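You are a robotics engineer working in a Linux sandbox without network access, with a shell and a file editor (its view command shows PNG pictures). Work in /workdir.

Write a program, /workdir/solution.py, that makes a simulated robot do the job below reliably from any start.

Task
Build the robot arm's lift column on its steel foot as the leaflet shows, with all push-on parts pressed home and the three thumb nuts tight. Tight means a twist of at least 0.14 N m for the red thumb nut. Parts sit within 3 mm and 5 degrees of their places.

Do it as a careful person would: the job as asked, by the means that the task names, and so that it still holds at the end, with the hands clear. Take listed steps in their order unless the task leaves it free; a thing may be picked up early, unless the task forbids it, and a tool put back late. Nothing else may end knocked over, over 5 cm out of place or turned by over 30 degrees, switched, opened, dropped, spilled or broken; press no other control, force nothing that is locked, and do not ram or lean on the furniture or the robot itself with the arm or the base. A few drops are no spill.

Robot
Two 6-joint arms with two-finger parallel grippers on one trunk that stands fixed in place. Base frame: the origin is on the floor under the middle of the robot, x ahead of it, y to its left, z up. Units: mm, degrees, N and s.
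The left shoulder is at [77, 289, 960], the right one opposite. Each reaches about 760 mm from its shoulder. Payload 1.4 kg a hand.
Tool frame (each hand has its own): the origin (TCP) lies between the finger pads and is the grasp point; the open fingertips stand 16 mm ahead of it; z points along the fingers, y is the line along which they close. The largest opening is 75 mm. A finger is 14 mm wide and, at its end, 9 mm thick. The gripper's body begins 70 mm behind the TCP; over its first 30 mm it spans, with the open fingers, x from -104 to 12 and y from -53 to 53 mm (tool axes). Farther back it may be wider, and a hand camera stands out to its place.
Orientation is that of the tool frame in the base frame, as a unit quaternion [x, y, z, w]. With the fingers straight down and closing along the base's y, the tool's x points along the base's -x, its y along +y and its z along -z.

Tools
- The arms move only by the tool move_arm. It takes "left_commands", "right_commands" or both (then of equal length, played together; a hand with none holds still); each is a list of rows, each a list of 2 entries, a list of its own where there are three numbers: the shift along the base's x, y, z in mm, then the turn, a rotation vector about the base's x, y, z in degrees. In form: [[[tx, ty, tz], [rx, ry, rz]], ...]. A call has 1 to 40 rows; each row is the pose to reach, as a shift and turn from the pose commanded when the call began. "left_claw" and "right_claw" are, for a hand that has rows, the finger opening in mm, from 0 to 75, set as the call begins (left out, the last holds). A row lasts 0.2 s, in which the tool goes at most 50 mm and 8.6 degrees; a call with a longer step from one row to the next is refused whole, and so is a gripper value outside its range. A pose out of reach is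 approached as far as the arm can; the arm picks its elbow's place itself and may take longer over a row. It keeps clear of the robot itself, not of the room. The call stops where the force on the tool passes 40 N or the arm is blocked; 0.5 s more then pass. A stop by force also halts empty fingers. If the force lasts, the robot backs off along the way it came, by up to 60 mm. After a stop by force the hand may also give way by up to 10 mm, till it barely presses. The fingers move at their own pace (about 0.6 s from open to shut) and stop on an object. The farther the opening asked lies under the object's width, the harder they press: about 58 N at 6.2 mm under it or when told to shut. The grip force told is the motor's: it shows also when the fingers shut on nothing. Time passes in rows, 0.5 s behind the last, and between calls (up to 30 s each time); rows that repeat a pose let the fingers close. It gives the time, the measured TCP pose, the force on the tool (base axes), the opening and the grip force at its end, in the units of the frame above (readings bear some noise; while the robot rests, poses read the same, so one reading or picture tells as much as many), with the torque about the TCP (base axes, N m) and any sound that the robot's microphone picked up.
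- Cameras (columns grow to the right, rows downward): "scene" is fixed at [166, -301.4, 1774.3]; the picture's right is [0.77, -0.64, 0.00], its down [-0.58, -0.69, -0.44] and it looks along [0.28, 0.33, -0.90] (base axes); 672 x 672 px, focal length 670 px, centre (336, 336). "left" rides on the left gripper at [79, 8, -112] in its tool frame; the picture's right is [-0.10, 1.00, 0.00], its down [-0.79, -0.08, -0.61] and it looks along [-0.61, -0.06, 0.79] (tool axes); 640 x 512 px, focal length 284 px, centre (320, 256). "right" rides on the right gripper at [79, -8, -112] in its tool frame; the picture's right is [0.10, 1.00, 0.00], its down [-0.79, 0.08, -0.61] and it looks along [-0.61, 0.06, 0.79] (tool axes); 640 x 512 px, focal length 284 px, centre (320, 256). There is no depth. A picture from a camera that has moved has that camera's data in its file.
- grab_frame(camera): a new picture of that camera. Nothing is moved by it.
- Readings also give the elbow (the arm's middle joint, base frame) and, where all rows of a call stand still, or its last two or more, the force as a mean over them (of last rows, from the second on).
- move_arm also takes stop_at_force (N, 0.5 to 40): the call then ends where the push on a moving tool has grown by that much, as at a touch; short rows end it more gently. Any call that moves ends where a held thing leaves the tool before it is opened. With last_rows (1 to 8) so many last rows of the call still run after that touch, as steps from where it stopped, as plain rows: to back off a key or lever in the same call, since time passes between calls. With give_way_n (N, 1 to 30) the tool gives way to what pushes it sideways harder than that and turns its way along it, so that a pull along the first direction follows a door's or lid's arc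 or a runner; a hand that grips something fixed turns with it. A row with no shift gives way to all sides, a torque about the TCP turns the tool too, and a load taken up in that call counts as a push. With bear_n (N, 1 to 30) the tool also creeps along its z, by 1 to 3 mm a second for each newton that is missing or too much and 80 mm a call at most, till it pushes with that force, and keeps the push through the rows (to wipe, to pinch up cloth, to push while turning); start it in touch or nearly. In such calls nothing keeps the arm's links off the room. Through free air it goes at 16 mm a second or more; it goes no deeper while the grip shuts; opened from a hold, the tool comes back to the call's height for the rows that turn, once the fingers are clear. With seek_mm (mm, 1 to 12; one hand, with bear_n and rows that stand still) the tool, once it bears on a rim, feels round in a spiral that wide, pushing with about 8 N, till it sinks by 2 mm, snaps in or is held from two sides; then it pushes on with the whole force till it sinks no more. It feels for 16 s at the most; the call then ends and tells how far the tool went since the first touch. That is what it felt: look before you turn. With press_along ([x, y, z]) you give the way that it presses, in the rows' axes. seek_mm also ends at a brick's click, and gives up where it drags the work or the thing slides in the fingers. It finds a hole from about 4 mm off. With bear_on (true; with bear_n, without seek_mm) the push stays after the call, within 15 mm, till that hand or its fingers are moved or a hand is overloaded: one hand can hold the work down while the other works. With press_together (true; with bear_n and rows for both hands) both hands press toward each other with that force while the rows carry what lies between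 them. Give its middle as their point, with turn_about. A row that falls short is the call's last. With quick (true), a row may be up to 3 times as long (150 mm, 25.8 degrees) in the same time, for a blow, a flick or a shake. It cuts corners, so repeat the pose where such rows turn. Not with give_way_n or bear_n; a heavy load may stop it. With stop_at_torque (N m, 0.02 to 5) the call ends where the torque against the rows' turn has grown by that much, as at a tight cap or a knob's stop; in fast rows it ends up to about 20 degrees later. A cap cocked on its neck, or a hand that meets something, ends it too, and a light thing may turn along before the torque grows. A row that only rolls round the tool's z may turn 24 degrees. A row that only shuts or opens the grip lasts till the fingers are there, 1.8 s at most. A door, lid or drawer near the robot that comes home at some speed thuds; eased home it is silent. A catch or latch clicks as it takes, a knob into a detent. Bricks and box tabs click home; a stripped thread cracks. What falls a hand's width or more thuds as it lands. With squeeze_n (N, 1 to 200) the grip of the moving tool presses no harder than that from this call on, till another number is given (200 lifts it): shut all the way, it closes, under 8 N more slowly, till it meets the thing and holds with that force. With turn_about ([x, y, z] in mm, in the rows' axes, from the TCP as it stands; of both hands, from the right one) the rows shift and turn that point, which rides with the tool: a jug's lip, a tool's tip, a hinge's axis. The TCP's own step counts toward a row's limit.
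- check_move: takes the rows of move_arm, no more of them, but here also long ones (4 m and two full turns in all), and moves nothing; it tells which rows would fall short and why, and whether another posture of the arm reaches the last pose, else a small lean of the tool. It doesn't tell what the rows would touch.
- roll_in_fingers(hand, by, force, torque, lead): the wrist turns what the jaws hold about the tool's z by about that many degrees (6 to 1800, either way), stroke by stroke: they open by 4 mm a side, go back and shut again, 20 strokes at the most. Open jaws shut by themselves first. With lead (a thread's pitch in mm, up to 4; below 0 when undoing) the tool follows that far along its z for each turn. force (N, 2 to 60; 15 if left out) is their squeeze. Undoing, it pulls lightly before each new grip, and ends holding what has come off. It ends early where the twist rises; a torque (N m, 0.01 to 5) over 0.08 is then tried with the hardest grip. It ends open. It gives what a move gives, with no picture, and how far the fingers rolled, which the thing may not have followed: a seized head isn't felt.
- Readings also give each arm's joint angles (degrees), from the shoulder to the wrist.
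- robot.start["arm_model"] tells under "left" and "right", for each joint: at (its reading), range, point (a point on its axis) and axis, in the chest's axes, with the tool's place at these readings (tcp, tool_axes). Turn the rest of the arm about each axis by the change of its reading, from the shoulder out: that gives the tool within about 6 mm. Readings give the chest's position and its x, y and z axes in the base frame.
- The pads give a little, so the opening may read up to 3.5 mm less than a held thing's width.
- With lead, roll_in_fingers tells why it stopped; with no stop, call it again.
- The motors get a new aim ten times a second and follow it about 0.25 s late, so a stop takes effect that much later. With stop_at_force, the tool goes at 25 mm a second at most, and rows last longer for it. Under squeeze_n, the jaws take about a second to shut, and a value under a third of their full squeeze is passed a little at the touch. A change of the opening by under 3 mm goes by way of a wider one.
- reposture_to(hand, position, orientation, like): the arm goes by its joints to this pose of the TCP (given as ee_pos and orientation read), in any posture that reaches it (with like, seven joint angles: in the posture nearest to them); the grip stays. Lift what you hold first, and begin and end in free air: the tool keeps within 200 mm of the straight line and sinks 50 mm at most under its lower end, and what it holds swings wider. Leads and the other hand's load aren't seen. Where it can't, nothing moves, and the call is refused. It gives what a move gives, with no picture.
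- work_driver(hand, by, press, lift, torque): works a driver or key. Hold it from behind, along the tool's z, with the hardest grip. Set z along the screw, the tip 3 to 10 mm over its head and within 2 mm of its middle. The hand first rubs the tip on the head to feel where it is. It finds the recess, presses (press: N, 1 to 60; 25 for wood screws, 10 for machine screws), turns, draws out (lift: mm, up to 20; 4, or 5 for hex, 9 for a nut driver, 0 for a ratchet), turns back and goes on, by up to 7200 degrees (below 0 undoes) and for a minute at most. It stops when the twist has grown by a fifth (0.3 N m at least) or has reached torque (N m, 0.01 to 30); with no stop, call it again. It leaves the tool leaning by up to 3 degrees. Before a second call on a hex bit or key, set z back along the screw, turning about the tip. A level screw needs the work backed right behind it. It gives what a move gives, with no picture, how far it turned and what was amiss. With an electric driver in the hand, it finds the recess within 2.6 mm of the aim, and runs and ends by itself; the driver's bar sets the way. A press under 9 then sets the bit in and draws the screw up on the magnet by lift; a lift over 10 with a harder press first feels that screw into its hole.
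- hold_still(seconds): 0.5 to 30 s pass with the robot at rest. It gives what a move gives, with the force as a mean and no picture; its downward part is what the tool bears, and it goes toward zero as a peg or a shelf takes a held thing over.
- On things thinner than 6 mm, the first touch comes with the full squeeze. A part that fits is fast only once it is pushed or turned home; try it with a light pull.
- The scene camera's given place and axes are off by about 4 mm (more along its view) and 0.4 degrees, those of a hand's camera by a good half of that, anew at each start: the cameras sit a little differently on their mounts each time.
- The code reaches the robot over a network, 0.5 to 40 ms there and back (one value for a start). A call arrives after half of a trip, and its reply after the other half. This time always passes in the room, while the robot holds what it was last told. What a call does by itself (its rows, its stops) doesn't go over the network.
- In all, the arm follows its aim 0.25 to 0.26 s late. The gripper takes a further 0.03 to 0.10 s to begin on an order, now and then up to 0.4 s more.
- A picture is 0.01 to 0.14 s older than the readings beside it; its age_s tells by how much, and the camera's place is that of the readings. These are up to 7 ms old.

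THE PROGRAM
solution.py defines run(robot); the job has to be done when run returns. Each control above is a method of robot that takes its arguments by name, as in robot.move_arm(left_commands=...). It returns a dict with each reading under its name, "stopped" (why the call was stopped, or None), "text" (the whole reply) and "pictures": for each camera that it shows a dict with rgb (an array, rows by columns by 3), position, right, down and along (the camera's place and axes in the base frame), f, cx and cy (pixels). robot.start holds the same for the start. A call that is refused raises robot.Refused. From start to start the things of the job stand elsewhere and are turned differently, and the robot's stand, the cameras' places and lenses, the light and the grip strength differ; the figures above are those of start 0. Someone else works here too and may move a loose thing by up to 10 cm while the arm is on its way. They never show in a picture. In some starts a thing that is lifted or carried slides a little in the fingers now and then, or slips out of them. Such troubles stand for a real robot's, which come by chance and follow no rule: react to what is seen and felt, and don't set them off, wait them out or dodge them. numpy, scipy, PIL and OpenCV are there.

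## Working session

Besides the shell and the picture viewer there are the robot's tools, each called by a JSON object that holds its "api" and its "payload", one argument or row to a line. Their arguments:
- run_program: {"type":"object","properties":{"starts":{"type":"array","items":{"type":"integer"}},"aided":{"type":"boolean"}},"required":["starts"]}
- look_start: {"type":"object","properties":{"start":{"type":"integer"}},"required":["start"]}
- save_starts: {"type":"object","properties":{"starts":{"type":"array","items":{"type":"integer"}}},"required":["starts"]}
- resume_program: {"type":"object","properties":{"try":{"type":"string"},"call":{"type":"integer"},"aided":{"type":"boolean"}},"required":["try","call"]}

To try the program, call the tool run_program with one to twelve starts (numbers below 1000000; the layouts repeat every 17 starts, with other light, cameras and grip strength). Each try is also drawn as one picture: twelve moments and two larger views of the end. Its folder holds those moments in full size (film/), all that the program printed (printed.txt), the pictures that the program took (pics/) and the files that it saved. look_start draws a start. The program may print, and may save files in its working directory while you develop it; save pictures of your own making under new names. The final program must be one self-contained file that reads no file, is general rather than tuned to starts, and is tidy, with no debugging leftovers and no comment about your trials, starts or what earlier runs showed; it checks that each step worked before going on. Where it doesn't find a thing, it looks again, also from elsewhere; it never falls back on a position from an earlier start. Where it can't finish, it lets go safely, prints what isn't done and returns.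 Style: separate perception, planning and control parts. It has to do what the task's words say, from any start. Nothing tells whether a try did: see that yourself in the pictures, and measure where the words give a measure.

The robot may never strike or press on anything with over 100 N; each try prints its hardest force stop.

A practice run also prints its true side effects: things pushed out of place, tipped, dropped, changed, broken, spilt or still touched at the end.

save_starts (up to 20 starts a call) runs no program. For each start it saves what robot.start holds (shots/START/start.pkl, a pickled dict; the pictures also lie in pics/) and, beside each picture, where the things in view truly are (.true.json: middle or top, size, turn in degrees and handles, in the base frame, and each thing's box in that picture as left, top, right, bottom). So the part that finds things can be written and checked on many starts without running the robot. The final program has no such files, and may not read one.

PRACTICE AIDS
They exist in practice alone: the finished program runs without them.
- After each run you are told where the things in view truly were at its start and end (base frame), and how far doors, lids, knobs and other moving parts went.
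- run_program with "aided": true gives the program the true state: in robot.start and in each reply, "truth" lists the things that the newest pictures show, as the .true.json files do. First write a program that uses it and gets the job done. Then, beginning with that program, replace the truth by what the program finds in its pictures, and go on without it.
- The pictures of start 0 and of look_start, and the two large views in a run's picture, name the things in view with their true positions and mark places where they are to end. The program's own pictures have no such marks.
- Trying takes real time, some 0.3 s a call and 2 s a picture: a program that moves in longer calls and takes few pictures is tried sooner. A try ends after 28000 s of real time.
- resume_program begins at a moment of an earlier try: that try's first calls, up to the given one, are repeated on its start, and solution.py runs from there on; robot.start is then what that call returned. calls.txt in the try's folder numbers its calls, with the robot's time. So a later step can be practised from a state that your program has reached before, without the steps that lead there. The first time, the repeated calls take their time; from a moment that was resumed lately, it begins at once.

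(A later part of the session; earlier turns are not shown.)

```bash
cd /workdir; cat dev/dry.py; cat dev/devkit.py; ps aux | grep python | head
```

```text
import lib,sys
from lib import *
src=open('devkit.py').read(); exec(src,lib.__dict__); from lib import *
verbose='-v' in sys.argv; notes=[]
class Fake:
    Refused=ValueError
    def __init__(s,start):
        s.start=start; s.r={k:v for k,v in start.items() if k not in('pictures','truth')}; s.r['stopped']=None; s.n=0; s.width=0; s.all=[]; s.truth=[]; s.rows=0; s.clock=0
        s.cmd={h:pose(start[h+'_ee_pos'],Rotation.from_quat(start[h+'_orientation']).as_matrix()) for h in SIDES}
    def move_arm(s,**k):
        s.n+=1
        for h in SIDES:
            if h+'_commands' in k:
                R=np.array([[[0]*3]*2]+k[h+'_commands'],float); s.rows+=len(R)+1.5
                assert np.linalg.norm(np.diff(R[:,0],axis=0),axis=1).max()<=50,'long row'
                M=turn(R[:,1]); d=turn_vector(M[1:]@M[:-1].transpose(0,2,1)); assert np.linalg.norm(d,axis=1).max()<=(25 if k.get('quick') else 8.6),'wide row'
                T=s.cmd[h]; s.cmd[h]=T=pose(T[:3,3]+R[-1,0],M[-1]@T[:3,:3])
                s.r[h+'_ee_pos']=T[:3,3]; s.r[h+'_orientation']=Rotation.from_matrix(T[:3,:3]).as_quat()
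                if h+'_claw' in k: s.r[h+'_grip_width']=k[h+'_claw'] or s.width
        return dict(s.r,stopped='torque' if 'stop_at_torque' in k else None)
def log(*a,end=''):
    if verbose: print(*map(fmt,a))
    if a[0]=='vantage' and a[1]<0.12: notes.append(f'v{a[1]:.2f}')
    if a[0]=='plan': notes.append(('' if a[1] else 'R')+f'{a[2][0]}{a[6]}'+(f' m{a[4]:.0f}' if a[4]<20 and a[1] else '')+(f' d{a[11]}' if a[11] else '')+(' SHAFT' if a[9]==4.6 else '')+(f' s{a[13]:.0f}' if a[13] else ''))
    if a[0]=='TROUBLE': notes.append(f'TR {a[1][8:40]} {a[2][14:]}')
lib.log=log; lib.keep=lib.tell=lambda *a:0
Insertion.sense=lambda s,h:s.arm.pose@s.load.place; Insertion.inspect=lambda s:(0,1)
Arm.look=lambda s:None; Fitter.look_closely=lambda s,a,t,T,r:Fit(T,1,1,0)
ScrewOn.passes=lambda s,g:(s.swing(-s.plan.stroke,3,step=8),True)[1]
Scout.gather=Scout.follow_foot=ScrewOn.centre=lambda *a,**k:None
PushOn.press=lambda s:setattr(s.arm,'sounds','snap')
pick0=Fitter.pick
def pick(s,plan,thing): plan.arm.robot.width=plan.grip.width-1; return pick0(s,plan,thing)
Fitter.pick=pick
def setup(s):
    if isinstance(s,str):
        d=pickle.load(open(f'../shots/0/start.pkl','rb')); R=Fake(d); S=load_state('../runs/'+s,R)[0]; H=S.hands; b=H.bench
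        for a in H.arms: a.load=None; T=tool_at((270,470*a.side,1020),39*a.side,10); R.cmd[a.name]=a.aim=T; a.let_go(OPEN)
        for t in b.loose: t.seen=[]
        b.fixtures[0]=(LEAFLET,b.fixtures[0][1])
        return R,H,Fitter(H,S)
    d=pickle.load(open(f'../shots/{s}/start.pkl','rb')); R=Fake(d); arms=[Arm(R,h) for h in SIDES]
    b=truth_bench(sum((json.load(open(f'../shots/{s}/pics/000_{c}.true.json'))['things'] for c in('scene','left','right')),[]))
    rng=np.random.default_rng(s)
    for k in ORDER:
        while sum(t.kind is k for t in b.loose)<len(k.seats):
            t=Thing(k,pose((*b.foot[:2,3],TABLE))); sp=b.free_spots(t); sp=sp[(sp[:,0]>240)&(sp[:,0]<b.mat[1,0]-150)]; t.pose=pose(sp[rng.integers(len(sp))]); b.loose.append(t)
    H=Hands(arms,b); return R,H,Fitter(H,Scout(H))
if __name__=='__main__':
  lo,hi=map(int,sys.argv[1].split('-'))
  for s in [int(a) if a.isdigit() else a for a in sys.argv[2:] if a!='-v']:
    R,H,F=setup(s); b=H.bench; t0=time.process_time(); print('S',s,end=': ')
    for i,(kind,seat) in enumerate([(k,x) for k in ORDER for x in k.seats][:hi]):
        notes.clear(); n=len(b.built)
        try:
            if i>=lo: F.fit_part(kind,seat)
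        except (Trouble,Failure,AssertionError) as e:
            notes.append(f'ERR {e} @'+'>'.join(f.f_code.co_name for f,_ in traceback.walk_tb(e.__traceback__))[18:])
            frames=[f for f,_ in traceback.walk_tb(e.__traceback__)]
            for a in H.arms: a.load=None; T=tool_at((270,470*a.side,1020),39*a.side,10); R.cmd[a.name]=a.aim=T; a.let_go(OPEN)
        if len(b.built)==n:
            b.built.append((kind.shape,pose(seat))); same=[t for t in b.loose if t.kind is kind]
            if len(same)>len(kind.seats)-1-kind.seats.index(seat): b.loose.remove(same[0])
        if i>=lo: print(kind.name.split()[-1][:4],*notes,end='; ',flush=True)
    print('| calls',R.n,'t',round(R.rows*0.2),'cpu',round(time.process_time()-t0),flush=True)
import sys, pickle, time, traceback, json
np.set_printoptions(precision=2,suppress=True,linewidth=190)
LEAF=Shape(prisms=[box(t*0.5,200,-215,215,0,t*0.866+12) for t in range(0,300,12)])
class Spy:
    def __init__(s,robot):
        s.robot=robot; s.start=robot.start; s.Refused=robot.Refused; s.n=0; s.clock=0; s.truth=robot.start.get('truth',[]); s.all=list(s.truth)
    def __getattr__(s,name):
        def call(**kw):
            s.n+=1; r=getattr(s.robot,name)(**kw); s.clock=r.get('clock',s.clock); s.last=r; s.truth=r.get('truth',s.truth); s.all+=r.get('truth',[]) if name=='grab_frame' else []
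            return r
        return call
def truth_pose(t,oy=0): return hinge(2,t.get('yaw',0),(*t['centre'][:2],TABLE))@pose([0,oy,0])
def azimuth(side,p): return np.degrees(np.arctan2(p[1]-300*side,p[0]-60))
def draw(view,items,scale=3,crop=None,color=(255,0,255)):
    x0,y0,x1,y1=crop or (0,0,view.rgb.shape[1],view.rgb.shape[0])
    im=cv2.resize(view.rgb[y0:y1,x0:x1],None,fx=scale,fy=scale,interpolation=cv2.INTER_CUBIC)
    for i,(sh,T) in enumerate(items):
        _,uv,_=view.outline(alone(sh),T,[(a,b,0) for a,b in items[:i]+items[i+1:]])
        for u in uv: cv2.circle(im,(int(round(((u[0]-x0+.5)*scale-.5)*8)),int(round(((u[1]-y0+.5)*scale-.5)*8))),5,color if i==0 else (0,255,255),-1,cv2.LINE_AA,3)
    return im
def around(view,p,half):
    u=np.round(view.project(np.array([p],float))[0]).astype(int); h,w=view.rgb.shape[:2]
    x=int(np.clip(u[0]-half,0,w-2*half)); y=int(np.clip(u[1]-half,0,h-2*half)); return (x,y,x+2*half,y+2*half)
NAMES={'stepper motor':(MOTOR,3.5),'orange carriage':(CARRIAGE,-7),'white top plate':(PLATE,-29),'blue micro servo':(SERVO,0),'limit switch module':(SWITCH,0),'red-sealed ball bearing':(BEARING,0),
 'black bump stop':(STOP,0),'blue shaft coupler':(COUPLER,0),'yellow pinion':(PINION,0),'flanged rod bearing':(BUSH,0),'threaded spindle':(SPINDLE,0),'purple hand wheel':(WHEEL,0),'red thumb nut':(NUT,0)}
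KINDS={k.name:k for k in list(globals().values()) if isinstance(k,Kind)}
def truth_add(b,truth):
    for t in truth:
        if t['name'] in NAMES:
            k,oy=NAMES[t['name']]; T=raised(truth_pose(t,oy),4*(k is SPINDLE))
            if t['foot_top_z'][0]<750 and np.linalg.norm(T[:2,3]-b.foot[:2,3])>70 and not any(x.kind is k and np.linalg.norm(x.pose[:2,3]-T[:2,3])<10 for x in b.loose): b.loose.append(Thing(k,T))
def truth_bench(truth,b=None):
    tr={t['name']:t for t in truth}; b=b or Bench(); b.stand=Thing(STAND,truth_pose(tr['column foot'],-5)); b.built=alone(FOOT); sp=tr['threaded spindle']['centre']
    b.unseen=[(LEAF,pose([sp[0]+66,sp[1]+60,TABLE])),(CUP,pose([sp[0],sp[1],TABLE])),(Shape(prisms=[box(0,900,-790,sp[1]-400,0,235)]),pose([0,0,TABLE]))]
    truth_add(b,truth); b.mat=np.array([[-290,-269],[250,379]])+sp[:2]; return b
import io
class Pk(pickle.Pickler):
    def persistent_id(s,o):
        if isinstance(o,Spy): return ('robot',)
        if isinstance(o,type) and o.__module__==Spy.__module__: return ('class',o.__name__)
        if isinstance(o,Kind): return ('kind',o.name)
        if isinstance(o,Shape):
            for k in KINDS.values():
                if k.shape is o: return ('shape',k.name)
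            if o is FOOT: return ('foot',)
def save_state(path,obj):
    with open(path,'wb') as f: Pk(f).dump(obj)
def load_state(path,robot=None):
    class U(pickle.Unpickler):
        def persistent_load(s,p): return globals()[p[1]] if p[0]=='class' else robot if p[0]=='robot' else FOOT if p[0]=='foot' else KINDS[p[1]] if p[0]=='kind' else KINDS[p[1]].shape
    return U(open(path,'rb')).load()
def freeze(v):
    return dict(rgb=v.rgb,f=v.focal,centre=v.centre,camera=v.camera,tool=v.tool,opening=v.opening,side=v.arm.side)
def thaw(d):
    v=View(dict(rgb=d['rgb'],f=d['f'],cx=d['centre'][0]+.5,cy=d['centre'][1]+.5),d['camera'],[(hand_shape(d['opening']),d['tool'],1.2)]); v.tool=d['tool']; v.side=d['side']; v.opening=d['opening']; return v
def report(b,T,stand,every=False):
    G=stand.pose@inv(b.foot); out=[]; tr=[(x.kind,G@x.pose) for x in b.loose]; ds=[]
    for t in T:
        d=[(np.linalg.norm(P[:2,3]-t.pose[:2,3]),wrap(yaw_of(P)-yaw_of(t.pose),360/max(k.symmetry,1))*bool(k.symmetry)) for k,P in tr if k is t.kind]
        d=min(d) if d else (-1,0); other=[k.name[:6] for k,P in tr if k is not t.kind and np.linalg.norm(P[:2,3]-t.pose[:2,3])<15]
        o=f'{t.kind.name[:4]} {t.quality*100:.0f}'+(f' {d[0]:.0f}' if 0<=d[0]<15 else ' ?' if t.kind in (NUT,WHEEL) and not other else f' FALSE{other}{t.pose[:2,3].round()}')+(f'/{d[1]:.0f}' if abs(d[1])>4 else '')
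        if every or t.quality<SURE or 'F' in o or '/' in o: out.append(o)
        if 0<=d[0]<15: ds.append(d[0])
    print('  ',len(T),'; '.join(out),'| err',np.round(np.percentile(ds or [0],(50,100)),1))
    m=[(k.name,P[:2,3].round().tolist()) for k,P in tr if not any(t.kind is k and np.linalg.norm(P[:2,3]-t.pose[:2,3])<15 for t in T)]
    if m: print('   missed:',m)
KEPT=0
def keep(tag,views,items):
    global KEPT
    KEPT+=1
    pickle.dump(dict(tag=tag,views=[freeze(v) for v in views],items=[(n,T) for n,T in items]),open(f'k{KEPT:03d}_{tag}.pkl','wb')); print(f'  k{KEPT}')
def fmt(x):
    if isinstance(x,(float,np.floating)): return f'{x:.2f}' if abs(x)<2 else f'{x:.1f}'
    if isinstance(x,np.ndarray): return '['+' '.join(f'{v:.1f}' for v in x.ravel())+']'
    if isinstance(x,(tuple,list)): return '('+','.join(map(fmt,x))+')'
    return str(x)
def log(*a,end='\n'): print(' ',*map(fmt,a),end=end)
def tell(arm,tag='',T=None):
    log(tag,f'c{arm.robot.n}',*([] if T is None else ['d',(arm.pose-T)[:2,3]]),'F',arm.reading('contact_force'),'w',arm.opening,str(arm.reply['stopped'] or '')[:50],arm.sounds)
def truth_of(b,robot,kind,goal):
    out=[]; F=[t for t in robot.all if t['name']=='column foot']
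    if not F: return out
    foot=truth_pose(F[-1],-5); seat=inv(b.foot)@goal
    for t in robot.truth:
        if t['name'] in NAMES and NAMES[t['name']][0] is kind and np.linalg.norm(np.array(t['centre'][:2])-foot[:2,3])<85:
            out.append((apply(inv(foot),[truth_pose(t,NAMES[t['name']][1])[:3,3]])[0][:2]-seat[:2,3],np.array(t['foot_top_z'])-TABLE-seat[2,3],round(wrap(t['yaw']-F[-1]['yaw'],180))*bool(kind.symmetry),t['tilt']))
    return sorted(out,key=lambda o:np.linalg.norm(o[0]))[0] if out else ()
def where(e): return '>'.join(f'{f.f_code.co_name}:{n}' for f,n in traceback.walk_tb(e.__traceback__))
def truth_foot(robot):
    F=[t for t in robot.truth if t['name']=='column foot']
    return (np.array(F[0]['centre']),F[0]['yaw'],F[0]['tilt']) if F else ()
agent    12604  0.0  0.0   4320  2656 ?        S    19:44   0:00 grep python
```

```bash
cd /workdir/dev; sed -i 's/H=S.hands; b=H.bench$/H=S.hands; b=H.bench; H.ways_in=getattr(H,"ways_in",{})/' dry.py; python build.py; (timeout 500 python dry.py 0-19 030_start74/state0.pkl 030_start81/state0.pkl > ../tmp/d1.txt 2>&1 &) ; (timeout 500 python dry.py 0-19 030_start71/state0.pkl 14 > ../tmp/d2.txt 2>&1 &); cd ../src; cat 00_head.py 10_geometry.py 20_robot.py 30_kit.py
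```

```text
"""Builds the lift column on its steel foot, in the order of the leaflet.

The file has six parts: geometry, models (of the robot and of the kit), perception, planning,
control, and the job that ties them together. Units are mm, degrees and N; poses are 4 x 4
matrices in the robot's base frame unless a comment says otherwise.
"""
from collections import namedtuple
from contextlib import suppress
from dataclasses import dataclass, field
from functools import cached_property, lru_cache
from itertools import product

import cv2
import numpy as np
from scipy.optimize import linear_sum_assignment
from scipy.spatial import ConvexHull
from scipy.spatial.transform import Rotation
# ======================================================================================
# Geometry
# ======================================================================================

def turn(vector):
    """Rotation matrix of a rotation vector in degrees."""
    return Rotation.from_rotvec(np.radians(vector)).as_matrix()


def turn_vector(R):
    return np.degrees(Rotation.from_matrix(R).as_rotvec())


def pose(place=(0, 0, 0), R=np.eye(3)):
    place, R = np.asarray(place, float), np.asarray(R, float)
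    T = np.zeros(np.broadcast_shapes(place.shape[:-1], R.shape[:-2]) + (4, 4))
    T[..., :3, :3], T[..., :3, 3], T[..., 3, 3] = R, place, 1
    return T


def hinge(axis, angle, place=(0, 0, 0)):
    """Pose turned by angle (or by an array of angles) about axis 0, 1 or 2."""
    a = np.radians(angle)
    R = np.zeros(np.shape(a) + (3, 3))
    i, j = (axis + 1) % 3, (axis + 2) % 3
    R[..., axis, axis] = 1
    R[..., i, i] = R[..., j, j] = np.cos(a)
    R[..., j, i], R[..., i, j] = np.sin(a), -np.sin(a)
    return pose(place, R)


def inv(T):
    R = np.swapaxes(T[..., :3, :3], -1, -2)
    return pose(-(R @ T[..., :3, 3:])[..., 0], R)


def apply(T, points):
    """Points (n, 3) moved by one pose or by a stack of poses."""
    return np.asarray(points) @ np.swapaxes(T[..., :3, :3], -1, -2) + T[..., None, :3, 3]


def nudge(T, step):
    """T shifted and turned along its own axes by a 6-vector."""
    step = np.asarray(step, float)
    return T @ pose(step[..., :3], turn(step[..., 3:]))


def gap(A, B):
    """The 6-vector that nudges A onto B."""
    D = inv(A) @ B
    return np.r_[D[:3, 3], turn_vector(D[:3, :3])]


def raised(T, height):
    return pose(np.multiply.outer(height, [0, 0, 1])) @ T


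def yaw_of(T):
    return np.degrees(np.arctan2(T[1, 0], T[0, 0]))


def lean_of(T):
    return np.degrees(np.arccos(np.clip(T[2, 2], -1, 1)))


def upright(T, z=None):
    """T without its lean; given z, at that height."""
    return hinge(2, yaw_of(T), (*T[:2, 3], T[2, 3] if z is None else z))


def wrap(angle, period=360):
    return (angle + period / 2) % period - period / 2


def line(A, B, step=10.0, step_turn=3.0):
    """Poses on the straight way from A (left out) to B."""
    d = gap(A, B)
    n = int(max(np.linalg.norm(d[:3]) / step, np.linalg.norm(d[3:]) / step_turn)) + 1
    return nudge(A, np.arange(1, n + 1)[:, None] / n * d)


def tool_at(place, heading, tilt):
    """Tool pose with level jaws; heading is the way it looks, tilt its lean from straight down."""
    return hinge(2, heading, place) @ hinge(1, 180 - np.asarray(tilt, float))


def box(x0, x1, y0, y1, z0, z1):
    return np.array([[x0, y0], [x1, y0], [x1, y1], [x0, y1]], float), z0, z1


def ring_points(radius, z, n=12, centre=(0, 0)):
    a = (np.arange(n) + 0.5) * 2 * np.pi / n
    return np.c_[centre[0] + radius * np.cos(a), centre[1] + radius * np.sin(a), np.full(n, z)]


def grid(*axes):
    return np.stack(np.meshgrid(*axes, indexing="ij"), -1).reshape(-1, len(axes)).astype(float)


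def skin(corners, step):
    """Points about step apart all over the convex hull of the corners."""
    corners = np.asarray(corners, float)
    points = []
    for face in corners[ConvexHull(corners).simplices]:
        n = int(2 * np.linalg.norm(face - np.roll(face, 1, 0), axis=1).max() / step) + 1
        share = grid(np.arange(n + 1), np.arange(n + 1)) / n
        share = share[share.sum(1) < 1.0001]
        points.append(face[0] + share @ (face[1:] - face[0]))
    points = np.vstack(points)
    return np.vstack([corners, points[np.unique(np.round(points / step), axis=0, return_index=True)[1]]])


class Shape:
    """A solid of upright cylinders (x, y, r, z0, z1), upright convex prisms (outline, z0, z1) and
    convex hulls, with the edges that a picture shows of it. rings (x, y, r, z) and lines (a, b)
    are further edges, such as the rims of holes."""

    def __init__(self, cylinders=(), prisms=(), hulls=(), rings=(), lines=(), step=1.5):
        self.cylinders = np.array(cylinders, float).reshape(-1, 5)
        solids = [np.array([[*p, z] for p in o for z in (z0, z1)]) for o, z0, z1 in prisms] + list(hulls)
        faces = [np.unique(ConvexHull(s).equations.round(6), axis=0) for s in solids]
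        self.planes = np.tile([0, 0, 0, -1e3], (len(faces), max(map(len, faces), default=1), 1))
        for planes, face in zip(self.planes, faces):
            planes[:len(face)] = face
        self.pieces = solids + [np.vstack([ring_points(r, z, 16, (x, y)) for z in ends])
                                for x, y, r, *ends in self.cylinders]
        edges = [np.zeros((0, 9))]

        def add_line(a, b, outward):
            a, b = np.array(a, float), np.array(b, float)
            length = np.linalg.norm(b - a)
            n = int(np.clip(length / step, 1, 24))
            share = (np.arange(n)[:, None] + 0.5) / n
            edges.append(np.c_[a + share * (b - a), np.tile([*(b - a) / length, *outward], (n, 1))])

        def add_circle(x, y, r, z, side):
            unit = ring_points(1, 0, int(np.clip(6.3 * r / step, 10, 48)))
            outward = unit * abs(side) + [0, 0, -side if side else 1]
            edges.append(np.c_[[x, y, z] + r * unit, np.cross([0, 0, 1], unit), outward])

        for outline, z0, z1 in prisms:
            along = np.roll(outline, -1, 0) - outline
            out = along[:, ::-1] * [1, -1] / np.linalg.norm(along, axis=1)[:, None]
            for k, corner in enumerate(outline):
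                add_line([*corner, z1], [*(corner + along[k]), z1], [*out[k], -1])
                add_line([*corner, z0], [*(corner + along[k]), z0], [*out[k], 1])
                add_line([*corner, z0], [*corner, z1], [*(out[k] + out[k - 1]), 0])
        for x, y, r, z0, z1 in self.cylinders:
            add_circle(x, y, r, z1, 1)
            add_circle(x, y, r, z0, -1)
        for ring in rings:
            add_circle(*ring, 0)
        for a, b in lines:
            add_line(a, b, (0, 0, 0))
        edges = np.vstack(edges)
        edges = edges[~self.holds(edges[:, :3] + 0.3 * edges[:, 6:])]
        self.points, self.tangents = edges[:, :3], edges[:, 3:6]
        flanks = []
        for x, y, r, z0, z1 in self.cylinders:
            n = int(np.clip((z1 - z0) / step, 1, 20))
            flanks += [(x, y, r, z0 + (k + 0.5) / n * (z1 - z0), side) for k in range(n) for side in (-1, 1)]
        self.flanks = np.array(flanks).reshape(-1, 5)

    @cached_property
    def surface(self):
        return np.vstack([skin(piece, 6.0) for piece in self.pieces])

    @cached_property
    def ball(self):
        """The middle and the radius of a ball round it."""
        corners = np.vstack(self.pieces)
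        middle = (corners.min(0) + corners.max(0)) / 2
        return middle, np.linalg.norm(corners - middle, axis=1).max() + 2

    def holds(self, points):
        c, z = self.cylinders, points[:, 2:]
        radial = np.linalg.norm(points[:, None, :2] - c[:, :2], axis=2)
        in_cylinder = (radial < c[:, 2] - 0.05) & (z > c[:, 3] + 0.05) & (z < c[:, 4] - 0.05)
        depth = np.einsum("mkj,nj->nmk", self.planes[..., :3], points) + self.planes[..., 3]
        return in_cylinder.any(1) | (depth < -0.05).all(2).any(1)

    def edges(self, eye):
        """Edge points and their tangents, with the flanks of the cylinders as seen from eye."""
        centre, r, z, side = self.flanks[:, :2], *self.flanks[:, 2:].T
        d = eye[:2] - centre
        a = np.arctan2(d[:, 1], d[:, 0]) + side * np.arccos(r / np.maximum(np.hypot(*d.T), r))
        flank = np.c_[centre + r[:, None] * np.c_[np.cos(a), np.sin(a)], z]
        return np.vstack([self.points, flank]), np.vstack([self.tangents, np.tile([0, 0, 1.0], (len(z), 1))])

    def hides(self, eye, points, grow=-0.12):
        """Which points the solid, grown by so much, hides from eye."""
        rays, c = points - eye, self.cylinders
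        with np.errstate(divide="ignore", invalid="ignore"):
            offset = eye[:2] - c[:, :2]
            a, b = (rays[:, :2] ** 2).sum(1)[:, None], rays[:, :2] @ offset.T
            root = np.sqrt(b * b - a * ((offset ** 2).sum(1) - (c[:, 2] + grow) ** 2))
            low, high = (c[:, 3] - grow - eye[2]) / rays[:, 2:], (c[:, 4] + grow - eye[2]) / rays[:, 2:]
            enter = np.maximum((-b - root) / a, np.minimum(low, high)).clip(0)
            leave = np.minimum((-b + root) / a, np.maximum(low, high)).clip(None, 1)
            hidden = (enter < leave).any(1)
            slope = np.einsum("mkj,nj->nmk", self.planes[..., :3], rays) + 1e-12
            cross = (grow - self.planes[..., 3] - self.planes[..., :3] @ eye) / slope
            enter = np.where(slope < 0, cross, 0).max(2).clip(0)
            leave = np.where(slope > 0, cross, 1).min(2).clip(None, 1)
        return hidden | (enter < leave).any(1)
# ======================================================================================
# Models: the robot
# ======================================================================================

SIDES = {"left": 1, "right": -1}
JOINT_RANGE = np.array([[-120, 120], [-60, 118], [2, 175], [-88, 88], [-75, 75], [-118, 118]], float)
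UPPER_ARM, FOREARM, WRIST = 264.0, (245.0, 60.0), 74.0
FLANGE = np.array([-44, 0, -166.3])
LONGEST_STRETCH = 513.0
OPEN = 75.0
JOINT_GIVE = np.array([0, 0.03, 0.02, 0.62, 0.85, 0])
JOINT_SOFTNESS = np.array([0.2, 0.16, 0.22, 3.4, 3.2, 4.5])
BASE_PLAY = 0.12
TABLE, PLATFORM_EDGE, PLATFORM_TOP = 742.0, 152, 880
PLATFORM = Shape([(65, y, 62, 0, 1010) for y in (-300, 300)], [box(-100, PLATFORM_EDGE, -452, 452, 0, PLATFORM_TOP)])
PLATFORM_ZONE = Shape(PLATFORM.cylinders, [box(-100, PLATFORM_EDGE + 8, -452, 452, 0, PLATFORM_TOP + 8)])


def shadow_edge(eye):
    """The x up to which the platform hides the table from eye."""
    x, z = eye[..., 0], eye[..., 2]
    return np.maximum(x + (PLATFORM_EDGE - x) * (z - TABLE) / np.maximum(z - PLATFORM_TOP, 1), PLATFORM_EDGE)


def shoulder(side):
    return np.array([60, 300 * side, 959.9])


def link_poses(side, q):
    """Poses of forearm, wrist and tool for joint angles q (..., 6)."""
    q = np.moveaxis(np.asarray(q, float), -1, 0)
    forearm = hinge(2, q[0], shoulder(side)) @ hinge(1, q[1], (20, 0, 0)) @ hinge(1, q[2] - 90, (0, 0, UPPER_ARM))
    wrist = forearm @ hinge(1, q[3] - 90, (FOREARM[0], 0, FOREARM[1]))
    return forearm, wrist, wrist @ hinge(0, q[4], (0, 0, -WRIST)) @ hinge(2, q[5]) @ hinge(1, 180, FLANGE)


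def forward(side, q):
    return link_poses(side, q)[2]


def inverse(side, T):
    """Joint angles for tool poses T, and the slack left to the nearest limit (below 0: no reach)."""
    centre = T[..., :3, 3] + T[..., :3, :3] @ FLANGE - shoulder(side)
    azimuth = np.degrees(np.arctan2(centre[..., 1], centre[..., 0]))
    R = (hinge(2, -azimuth) @ T)[..., :3, :3]
    pitch = np.degrees(np.arctan2(R[..., 0, 2], -R[..., 2, 2]))
    R = hinge(1, pitch)[..., :3, :3] @ R
    yaw = np.degrees(np.arcsin(np.clip(R[..., 1, 2], -1, 1)))
    roll = np.degrees(np.arctan2(-R[..., 0, 1], -R[..., 0, 0]))
    out = np.hypot(centre[..., 0], centre[..., 1]) - WRIST * np.sin(np.radians(pitch)) - 20
    up = centre[..., 2] + WRIST * np.cos(np.radians(pitch))
    stretch, lower = np.hypot(out, up), np.hypot(*FOREARM)

    def corner(a, b, c):
        return np.degrees(np.arccos(np.clip((a * a + b * b - c * c) / (2 * a * b), -1, 1)))

    lift = np.degrees(np.arctan2(out, up)) - corner(UPPER_ARM, stretch, lower)
    elbow = 180 - corner(UPPER_ARM, lower, stretch) + np.degrees(np.arctan2(FOREARM[1], FOREARM[0]))
    q = np.stack([azimuth, lift, elbow, 180 - pitch - lift - elbow, yaw, roll], -1)
    slack = np.minimum(q - JOINT_RANGE[:, 0], JOINT_RANGE[:, 1] - q).min(-1)
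    return q, np.minimum(slack, LONGEST_STRETCH - stretch)


def overdrive(side, q, force):
    """How far each joint's aim has to lie beyond q for the tool to push with this force."""
    places = forward(side, q + np.eye(7, 6) * 0.01)[:, :3, 3]
    return (places[:6] - places[6]) @ force / 1000 / np.radians(0.01) * JOINT_SOFTNESS


def sag(side, q):
    """How far the links' own weight bends each joint beyond its motor, in degrees."""
    forearm, wrist, tool = link_poses(side, np.asarray(q)[..., None, :] + np.eye(7, 6) * 0.01)
    masses = ((0.8, tool, (-32, 0, -105)), (0.45, wrist, (25, 0, -55)), (1.8, forearm, (78, 0, 28)))
    energy = sum(9.81e-3 * mass * (link[..., 2, :] @ [*centre, 1]) for mass, link, centre in masses)
    return (energy[..., 6:] - energy[..., :6]) / np.radians(0.01) * JOINT_GIVE


# A finger is a blade: rows of (z, x of its back edge, x of its front edge, thickness), tool frame.
BLADE = [(16, -6.4, 5.6, 3.0), (-7, -25, 6, 6.7), (-11, -29, 6, 7.4), (-25, -45, 6.3, 12.7),
         (-38, -75, 6.6, 18), (-45, -104, 7, 22), (-56, -104, 12, 22)]
PALM = grid((-104, 12), (-42, 42), (-90, -56))
PALM_CLEARANCE = np.array([(x, side * y, z) for x, y in ((10, 30), (-22, 52), (-68, 52), (-103, 33))
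                           for side in (-1, 1) for z in (-100, -56)])


def finger_hulls(opening, pieces=tuple(zip(BLADE, BLADE[1:])), least=0):
    return [np.array([(x, side * (opening / 2 + y), z) for z, back, front, thick in rows
                      for x in (back, front) for y in (0, max(thick, least))])
            for side in (-1, 1) for rows in pieces]


def drum(axis, radius, start, end, centre=(0, 0, 0)):
    ends = np.vstack([ring_points(radius, start), ring_points(radius, end)])
    return np.roll(ends, axis + 1, axis=1) + centre


def camera_hulls(side):
    bar = np.vstack([grid([x], y + np.array([-4, 4]), (-124, -116)) for x, y in ((0, 0), (80, 8 * side))])
    return [bar, grid((72, 100), 8 * side + np.array([-14, 14]), (-138, -110))]


@lru_cache(128)
def hand_shape(opening, side=0):
    """The hand with the outline of its fingers as edges; given a side, with its camera too."""
    lines = []
    for sign in (-1, 1):
        back = [(4.5, 0.1, 16), (-6.4, 0.2, 16), (-25.3, 0.6, -7), (-45, 2.6, -25)]
        front = [(5.6, 3, 15), (6, 7.4, -11.3), (6.4, 14.7, -29.8), (7, 22.3, -49.6)]
        for chain in [back, front] + [[(5.6, 0.7, 16), (5.6, 1.3, 16)]] * 3:
            chain = [(x, sign * (opening / 2 + y), z) for x, y, z in chain]
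            lines += zip(chain, chain[1:])
    return Shape(hulls=finger_hulls(opening) + [PALM, HAND_MOTOR] + camera_hulls(side) * abs(side), lines=lines)


@lru_cache(128)
def hand_points(side, opening):
    """Points all over the space that the hand and its camera take up, tool frame."""
    hulls = finger_hulls(opening, [BLADE], 8) + [PALM_CLEARANCE, HAND_MOTOR] + camera_hulls(side)
    return np.vstack([skin(hull, 5.0) for hull in hulls])


HAND_MOTOR = drum(2, 31, -170, -90, (-44, 0, 0))
WRIST_POINTS = np.vstack([skin(drum(0, 33, -35, 88, (0, 0, -WRIST)), 11), skin(drum(1, 35, -42, 42), 11),
                          skin(grid((0, 88), (-33, 33), (-WRIST, 0)), 11)])
FOREARM_POINTS = skin(drum(0, 38, 0, FOREARM[0], (0, 0, FOREARM[1])), 12)


def arm_points(side, q, hand):
    """Points all over an arm at postures q, given those of its hand."""
    forearm, wrist, tool = link_poses(side, q)
    return np.concatenate([apply(tool, hand), apply(wrist, WRIST_POINTS), apply(forearm, FOREARM_POINTS)], -2)


# An arm's errors: six joint offsets, a nudge of its base and a nudge of its camera.
ARM_ERROR_SPREAD = np.array([1, 0.7, 0.7, 2, 2, 2] + [8, 4, 2.5, 0.4, 0.7, 0.01] + [0.5, 0.5, 1, 0.15, 0.15, 0.15])
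# ======================================================================================
# Models: the kit. A part's frame stands on its lowest point; the foot's has the motor's axis
# as z and looks along y at the rear rod.
# ======================================================================================

RODS = [(-58, 0), (58, 0), (0, 58)]
FRONT = (0, -52)


def frame(x, y, inner, z0, z1, centre=(0, 0)):
    """The four walls of a pocket."""
    (u, v), (a, b) = centre, inner
    return [box(u - x, u - a, v - y, v + y, z0, z1), box(u + a, u + x, v - y, v + y, z0, z1),
            box(u - x, u + x, v + b, v + y, z0, z1), box(u - x, u + x, v - y, v - b, z0, z1)]


def tee(height):
    return [box(-76.3, 76.3, -18.2, 18.2, 0, height), box(-18.2, 18.2, 18.2, 76.3, 0, height)]


def octagon(a, c, z0, z1):
    return np.array([[a, -c], [a, c], [c, a], [-c, a], [-a, c], [-a, -c], [-c, -a], [c, -a]], float), z0, z1


FOOT = Shape(
    cylinders=[(x, y, *piece) for x, y in RODS for piece in ((12, 8, 75), (4.8, 75, 174.5), (2.65, 174.5, 192))],
    prisms=[box(-84.9, 84.9, -70, 79.9, 7.1, 7.2), *frame(24.8, 24.8, (21.35, 21.35), 8, 19.1)[:3],
            box(-24.8, -9.2, -24.8, -21.35, 8, 19.1), box(9.2, 24.8, -24.8, -21.35, 8, 19.1),
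            box(-13, 13, -60.6, -43.4, 8, 53), box(-8.2, 8.2, -58.8, -55.3, 53, 61.3),
            box(-8.2, 8.2, -48.7, -45.2, 53, 61.3)], step=2.0)

# A grip: the point of the part that the finger tips come down to, the headings that the hand may
# have there (None: any), the part's width between the pads, and how far it may swivel there.
Grip = namedtuple("Grip", "point headings width drawback swivel", defaults=[0, 0.5])


@dataclass(eq=False)
class Kind:
    """A kind of part. spots: points of it by their colour. symmetry: in how many turns it looks the
    same (0: it is round). seats: where it is to end, in the foot's frame. gates: the heights above
    its seat at which it may meet a rim. drops: heights from which it may be left to slide home.
    lean and rest: how far it may lean, and how high it rests, before it is taken."""
    name: str
    shape: Shape
    spots: dict
    symmetry: int
    grips: list
    seats: list
    gates: tuple
    joint: str = "slides"
    drops: tuple = (0,)
    lean: float = 0.3
    rest: float = 0

    @property
    def entry(self):
        return self.gates[0]

    @cached_property
    def halo(self):
        """Points on the table just round it."""
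        ways = ring_points(1, 0, 16)
        corners = np.vstack(self.shape.pieces) * [1, 1, 0]
        return corners[(ways @ corners.T).argmax(1)] + ways * (5 + self.radius / 15)

    @cached_property
    def height(self):
        return np.vstack(self.shape.pieces)[:, 2].max()

    @cached_property
    def radius(self):
        return np.linalg.norm(np.vstack(self.shape.pieces)[:, :2], axis=1).max()


def disc(name, radius, height, holes, spots, grip_heights, seats, gates, hub=(0, 0), **more):
    """A round part, which may stand on a hub (radius, height)."""
    cylinders = [(0, 0, radius, hub[1], height)] + [(0, 0, hub[0], 0, hub[1])] * (hub[1] > 0)
    shape = Shape(cylinders, rings=[(0, 0, r, height) for r in holes])
    grips = [Grip((0, 0, z), None, 2 * radius, k) for k, z in enumerate(grip_heights)]
    return Kind(name, shape, spots, 0, grips, seats, gates, **more)


def tee_grips(z, drawback=0):
    return [Grip((x * share, y * share, z), (0, 180) if x else (90, 270), 36.3, drawback + k)
            for k, share in enumerate((0.65, 1)) for x, y in RODS]


def on_rods(z):
    return [(x, y, z) for x, y in RODS[::-1]]


MOTOR = Kind(
    "stepper motor",
    Shape([(0, 0, 10.5, 38, 39.7), (0, 0, 2.3, 39.7, 60)],
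          [octagon(21, 16.8, 0, 9), octagon(20.6, 15, 9, 30), octagon(21, 16.8, 30, 38), box(-8, 8, -28, -21, 1.5, 7.5)],
          rings=[(x, y, 1.5, 38) for x, y in product((-15.5, 15.5), repeat=2)]),
    {"not green": np.vstack([ring_points(16, 38), ring_points(20.5, 19)]), "grey": ring_points(15, 38)}, 1,
    [Grip((0, y, z), (90, 270), 42, (z - 24 - y / 2) / 8) for y in (0, -7, -14) for z in (24, 29)]
    + [Grip((0, 0, 26), (0, 180), 42, 1), Grip((0, 0, 50), range(255, 286, 3), 4.6, 9, 4),
       Grip((0, 0, 42), (*range(0, 250, 18), *range(254, 287, 4), *range(300, 360, 15)), 4.6, 8, 4)],
    [(0, 0, 8)], (11,), drops=(0, 6))
SWITCH = Kind(
    "limit switch",
    Shape([(0, 0, 1.9, 21, 26)], [box(-12, 12, -7.6, 7.6, 8.6, 9.6), box(-9.7, 9.7, -3.4, 3.4, 9.6, 21)]),
    {"red": grid((-11, -5, 5, 11), (-6.3, 6.3), [9.6]), "black": grid((-7.5, -5, 5, 7.5), [0], (16, 20))}, 2,
    [Grip((0, 0, 13.5), (90, 270), 19.4, 1), Grip((0, 0, 13.5), (0, 180), 6.9), Grip((5, 0, 13.5), (0, 180), 6.9, 3)],
    [(*FRONT, 56)], (6,), "clicks")
COUPLER = disc("shaft coupler", 9.35, 25, [5], {"blue": np.vstack([ring_points(7.4, 25), ring_points(5, 8)])},
               (10, 16), [(0, 0, 56)], (12,), joint="clicks")
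SPINDLE = Kind(
    "spindle", Shape([(0, 0, 4, 0, 18), (0, 0, 10.8, 18, 22), (0, 0, 4.9, 22, 35), (0, 0, 3.75, 35, 139)]),
    {"brass": ring_points(8, 22)}, 0, [Grip((0, 0, 95), None, 8)], [(0, 0, 69)], (12,), "clicks", lean=2, rest=4)
STOP = disc("bump stop", 13.9, 15.5, [5.2], {"black": np.vstack([ring_points(10, 15.5), ring_points(13.5, 8)])},
            (2.5, 7), on_rods(75), (117, 100), drops=(0, 15, 30, 45, 60, 75))
CARRIAGE = Kind(
    "carriage",
    Shape(prisms=tee(17.5) + [box(-15.1, 15.1, -61.6, -18.2, 0, 7.7), *frame(15.1, 9.6, (12.1, 6.7), 7.7, 17.5, FRONT)],
          rings=[(x, y, 9.5, 17.5) for x, y in RODS] + [(0, 0, 5, 17.5)], step=2.5),
    {"orange": np.r_[grid((-72, -40, -20, 20, 40, 72), (-12, 12), [17]), grid((-12, 12), (-50, -30, 30, 45, 72), [8])]},
    1, [Grip((0, -50, 2.5), (90, 270), 30), *tee_grips(3, 1)], [(0, 0, 91)], (118, 13), drops=(0, 10, 25, 45))
BUSH = Kind(
    "rod bearing",
    Shape([(0, 0, 9.2, 0, 16.5), (0, 0, 15, 16.5, 19.3), (0, 0, 9.3, 19.3, 35.2)],
          rings=[(0, 0, 5.4, 35.5)] + [(0, 0, 9.3, z) for z in (3.8, 5.1, 29.9, 31.2)]),
    {"not green": ring_points(12.3, 19.3), "grey": ring_points(7.4, 35.5)}, 0,
    [Grip((0, 0, 24), None, 18.6), Grip((0, 0, 29), None, 18.6, 1)], on_rods(93), (99, 82, 16))
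SERVO = Kind(
    "servo", Shape([(0, 0, 2.4, 26, 31.7)], [box(-11.4, 11.4, -6, 6, 0, 26)]),
    {"blue": grid((-9.5, -6, 6, 9.5), (-4, 4), [26])}, 2,
    [Grip((0, 0, 13), (90, 270), 23), Grip((0, 0, 13), (0, 180), 12)], [(*FRONT, 99)], (10,))
PINION = disc("pinion", 11.7, 14, [], {"yellow": np.vstack([ring_points(9, 14), ring_points(4, 14, 4)])},
              [4], [(*FRONT, 126)], (5,), hub=(5, 5.7), joint="clicks", lean=8)
PLATE = Kind(
    "top plate",
    Shape([(0, 0, 14.8, 10, 14)], tee(10), rings=[(x, y, 3, 10) for x, y in RODS] + [(0, 0, 12.6, 14)], step=2.5),
    {"white": np.r_[grid((-72, -45, -25, 25, 45, 72), (-12, 12), [10]), grid((-12, 12), (30, 45, 72), [10])]}, 1,
    tee_grips(2), [(0, 0, 175)], (33, 17))
BEARING = disc("ball bearing", 11.5, 8, [9.6, 6.3, 4.2], {"red": ring_points(8, 8), "not red": ring_points(4.3, 8)},
               [2], [(0, 0, 185)], (23,), joint="lies", drops=[3])
NUT = disc("thumb nut", 10.7, 12, [2.7], {"red": np.vstack([ring_points(9, 12, 6), ring_points(4.7, 12)])},
           [4.5], on_rods(185), (7,), hub=(6.5, 3), joint="screws")
WHEEL = disc("hand wheel", 14.5, 20, [], {"purple": np.vstack([ring_points(11, 20), ring_points(4, 20, 4)])},
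             [8], [(0, 0, 200)], (8,), hub=(8.4, 9), joint="clicks")

ORDER = [MOTOR, SWITCH, COUPLER, SPINDLE, STOP, CARRIAGE, BUSH, SERVO, PINION, PLATE, BEARING, NUT, WHEEL]

STAND = Kind("foot", FOOT, {"grey": grid((-75, -35, 35, 75), (-62, -30, 35, 72), [7])}, 1, [], [], ())
SPINDLE_SWAY = Shape([(0, 0, 8, 0, 142)])
THREAD_LENGTH, THREAD_PITCH = 5.3, 1.0
CUP = Shape([(0, 0, 10.5, 4, 21)], [box(-22, 22, -28, 28, 0, 4)])
MOTOR_PLUG = grid((-5, 0, 5), (-26, -24), [7.5])
LEAFLET_WIDTH = 420
LEAFLET = Shape(prisms=[box(k * 6 - 4, 200, -214, 214, 0, k * 10.4 + 14) for k in range(25)])
PAGE_CORNERS = np.array([(0, -210, 4), (0, 210, 4), (148.5, 210, 261), (148.5, -210, 261)])
PAGE = Shape(hulls=[np.vstack([PAGE_CORNERS + [1, 0, -0.5], PAGE_CORNERS + [3, 0, -1.5]])],
             lines=zip(PAGE_CORNERS, np.roll(PAGE_CORNERS, 1, 0)))

# The space that is kept clear of until it has been looked at.
UNSEEN = Shape(prisms=[box(150, 570, -400, 790, 0, 200), box(150, 570, -790, -400, 0, 240), box(570, 930, -790, 790, 0, 290)])
LOW_THINGS = Shape(prisms=[box(150, 930, -790, 790, 0, 55)])
```

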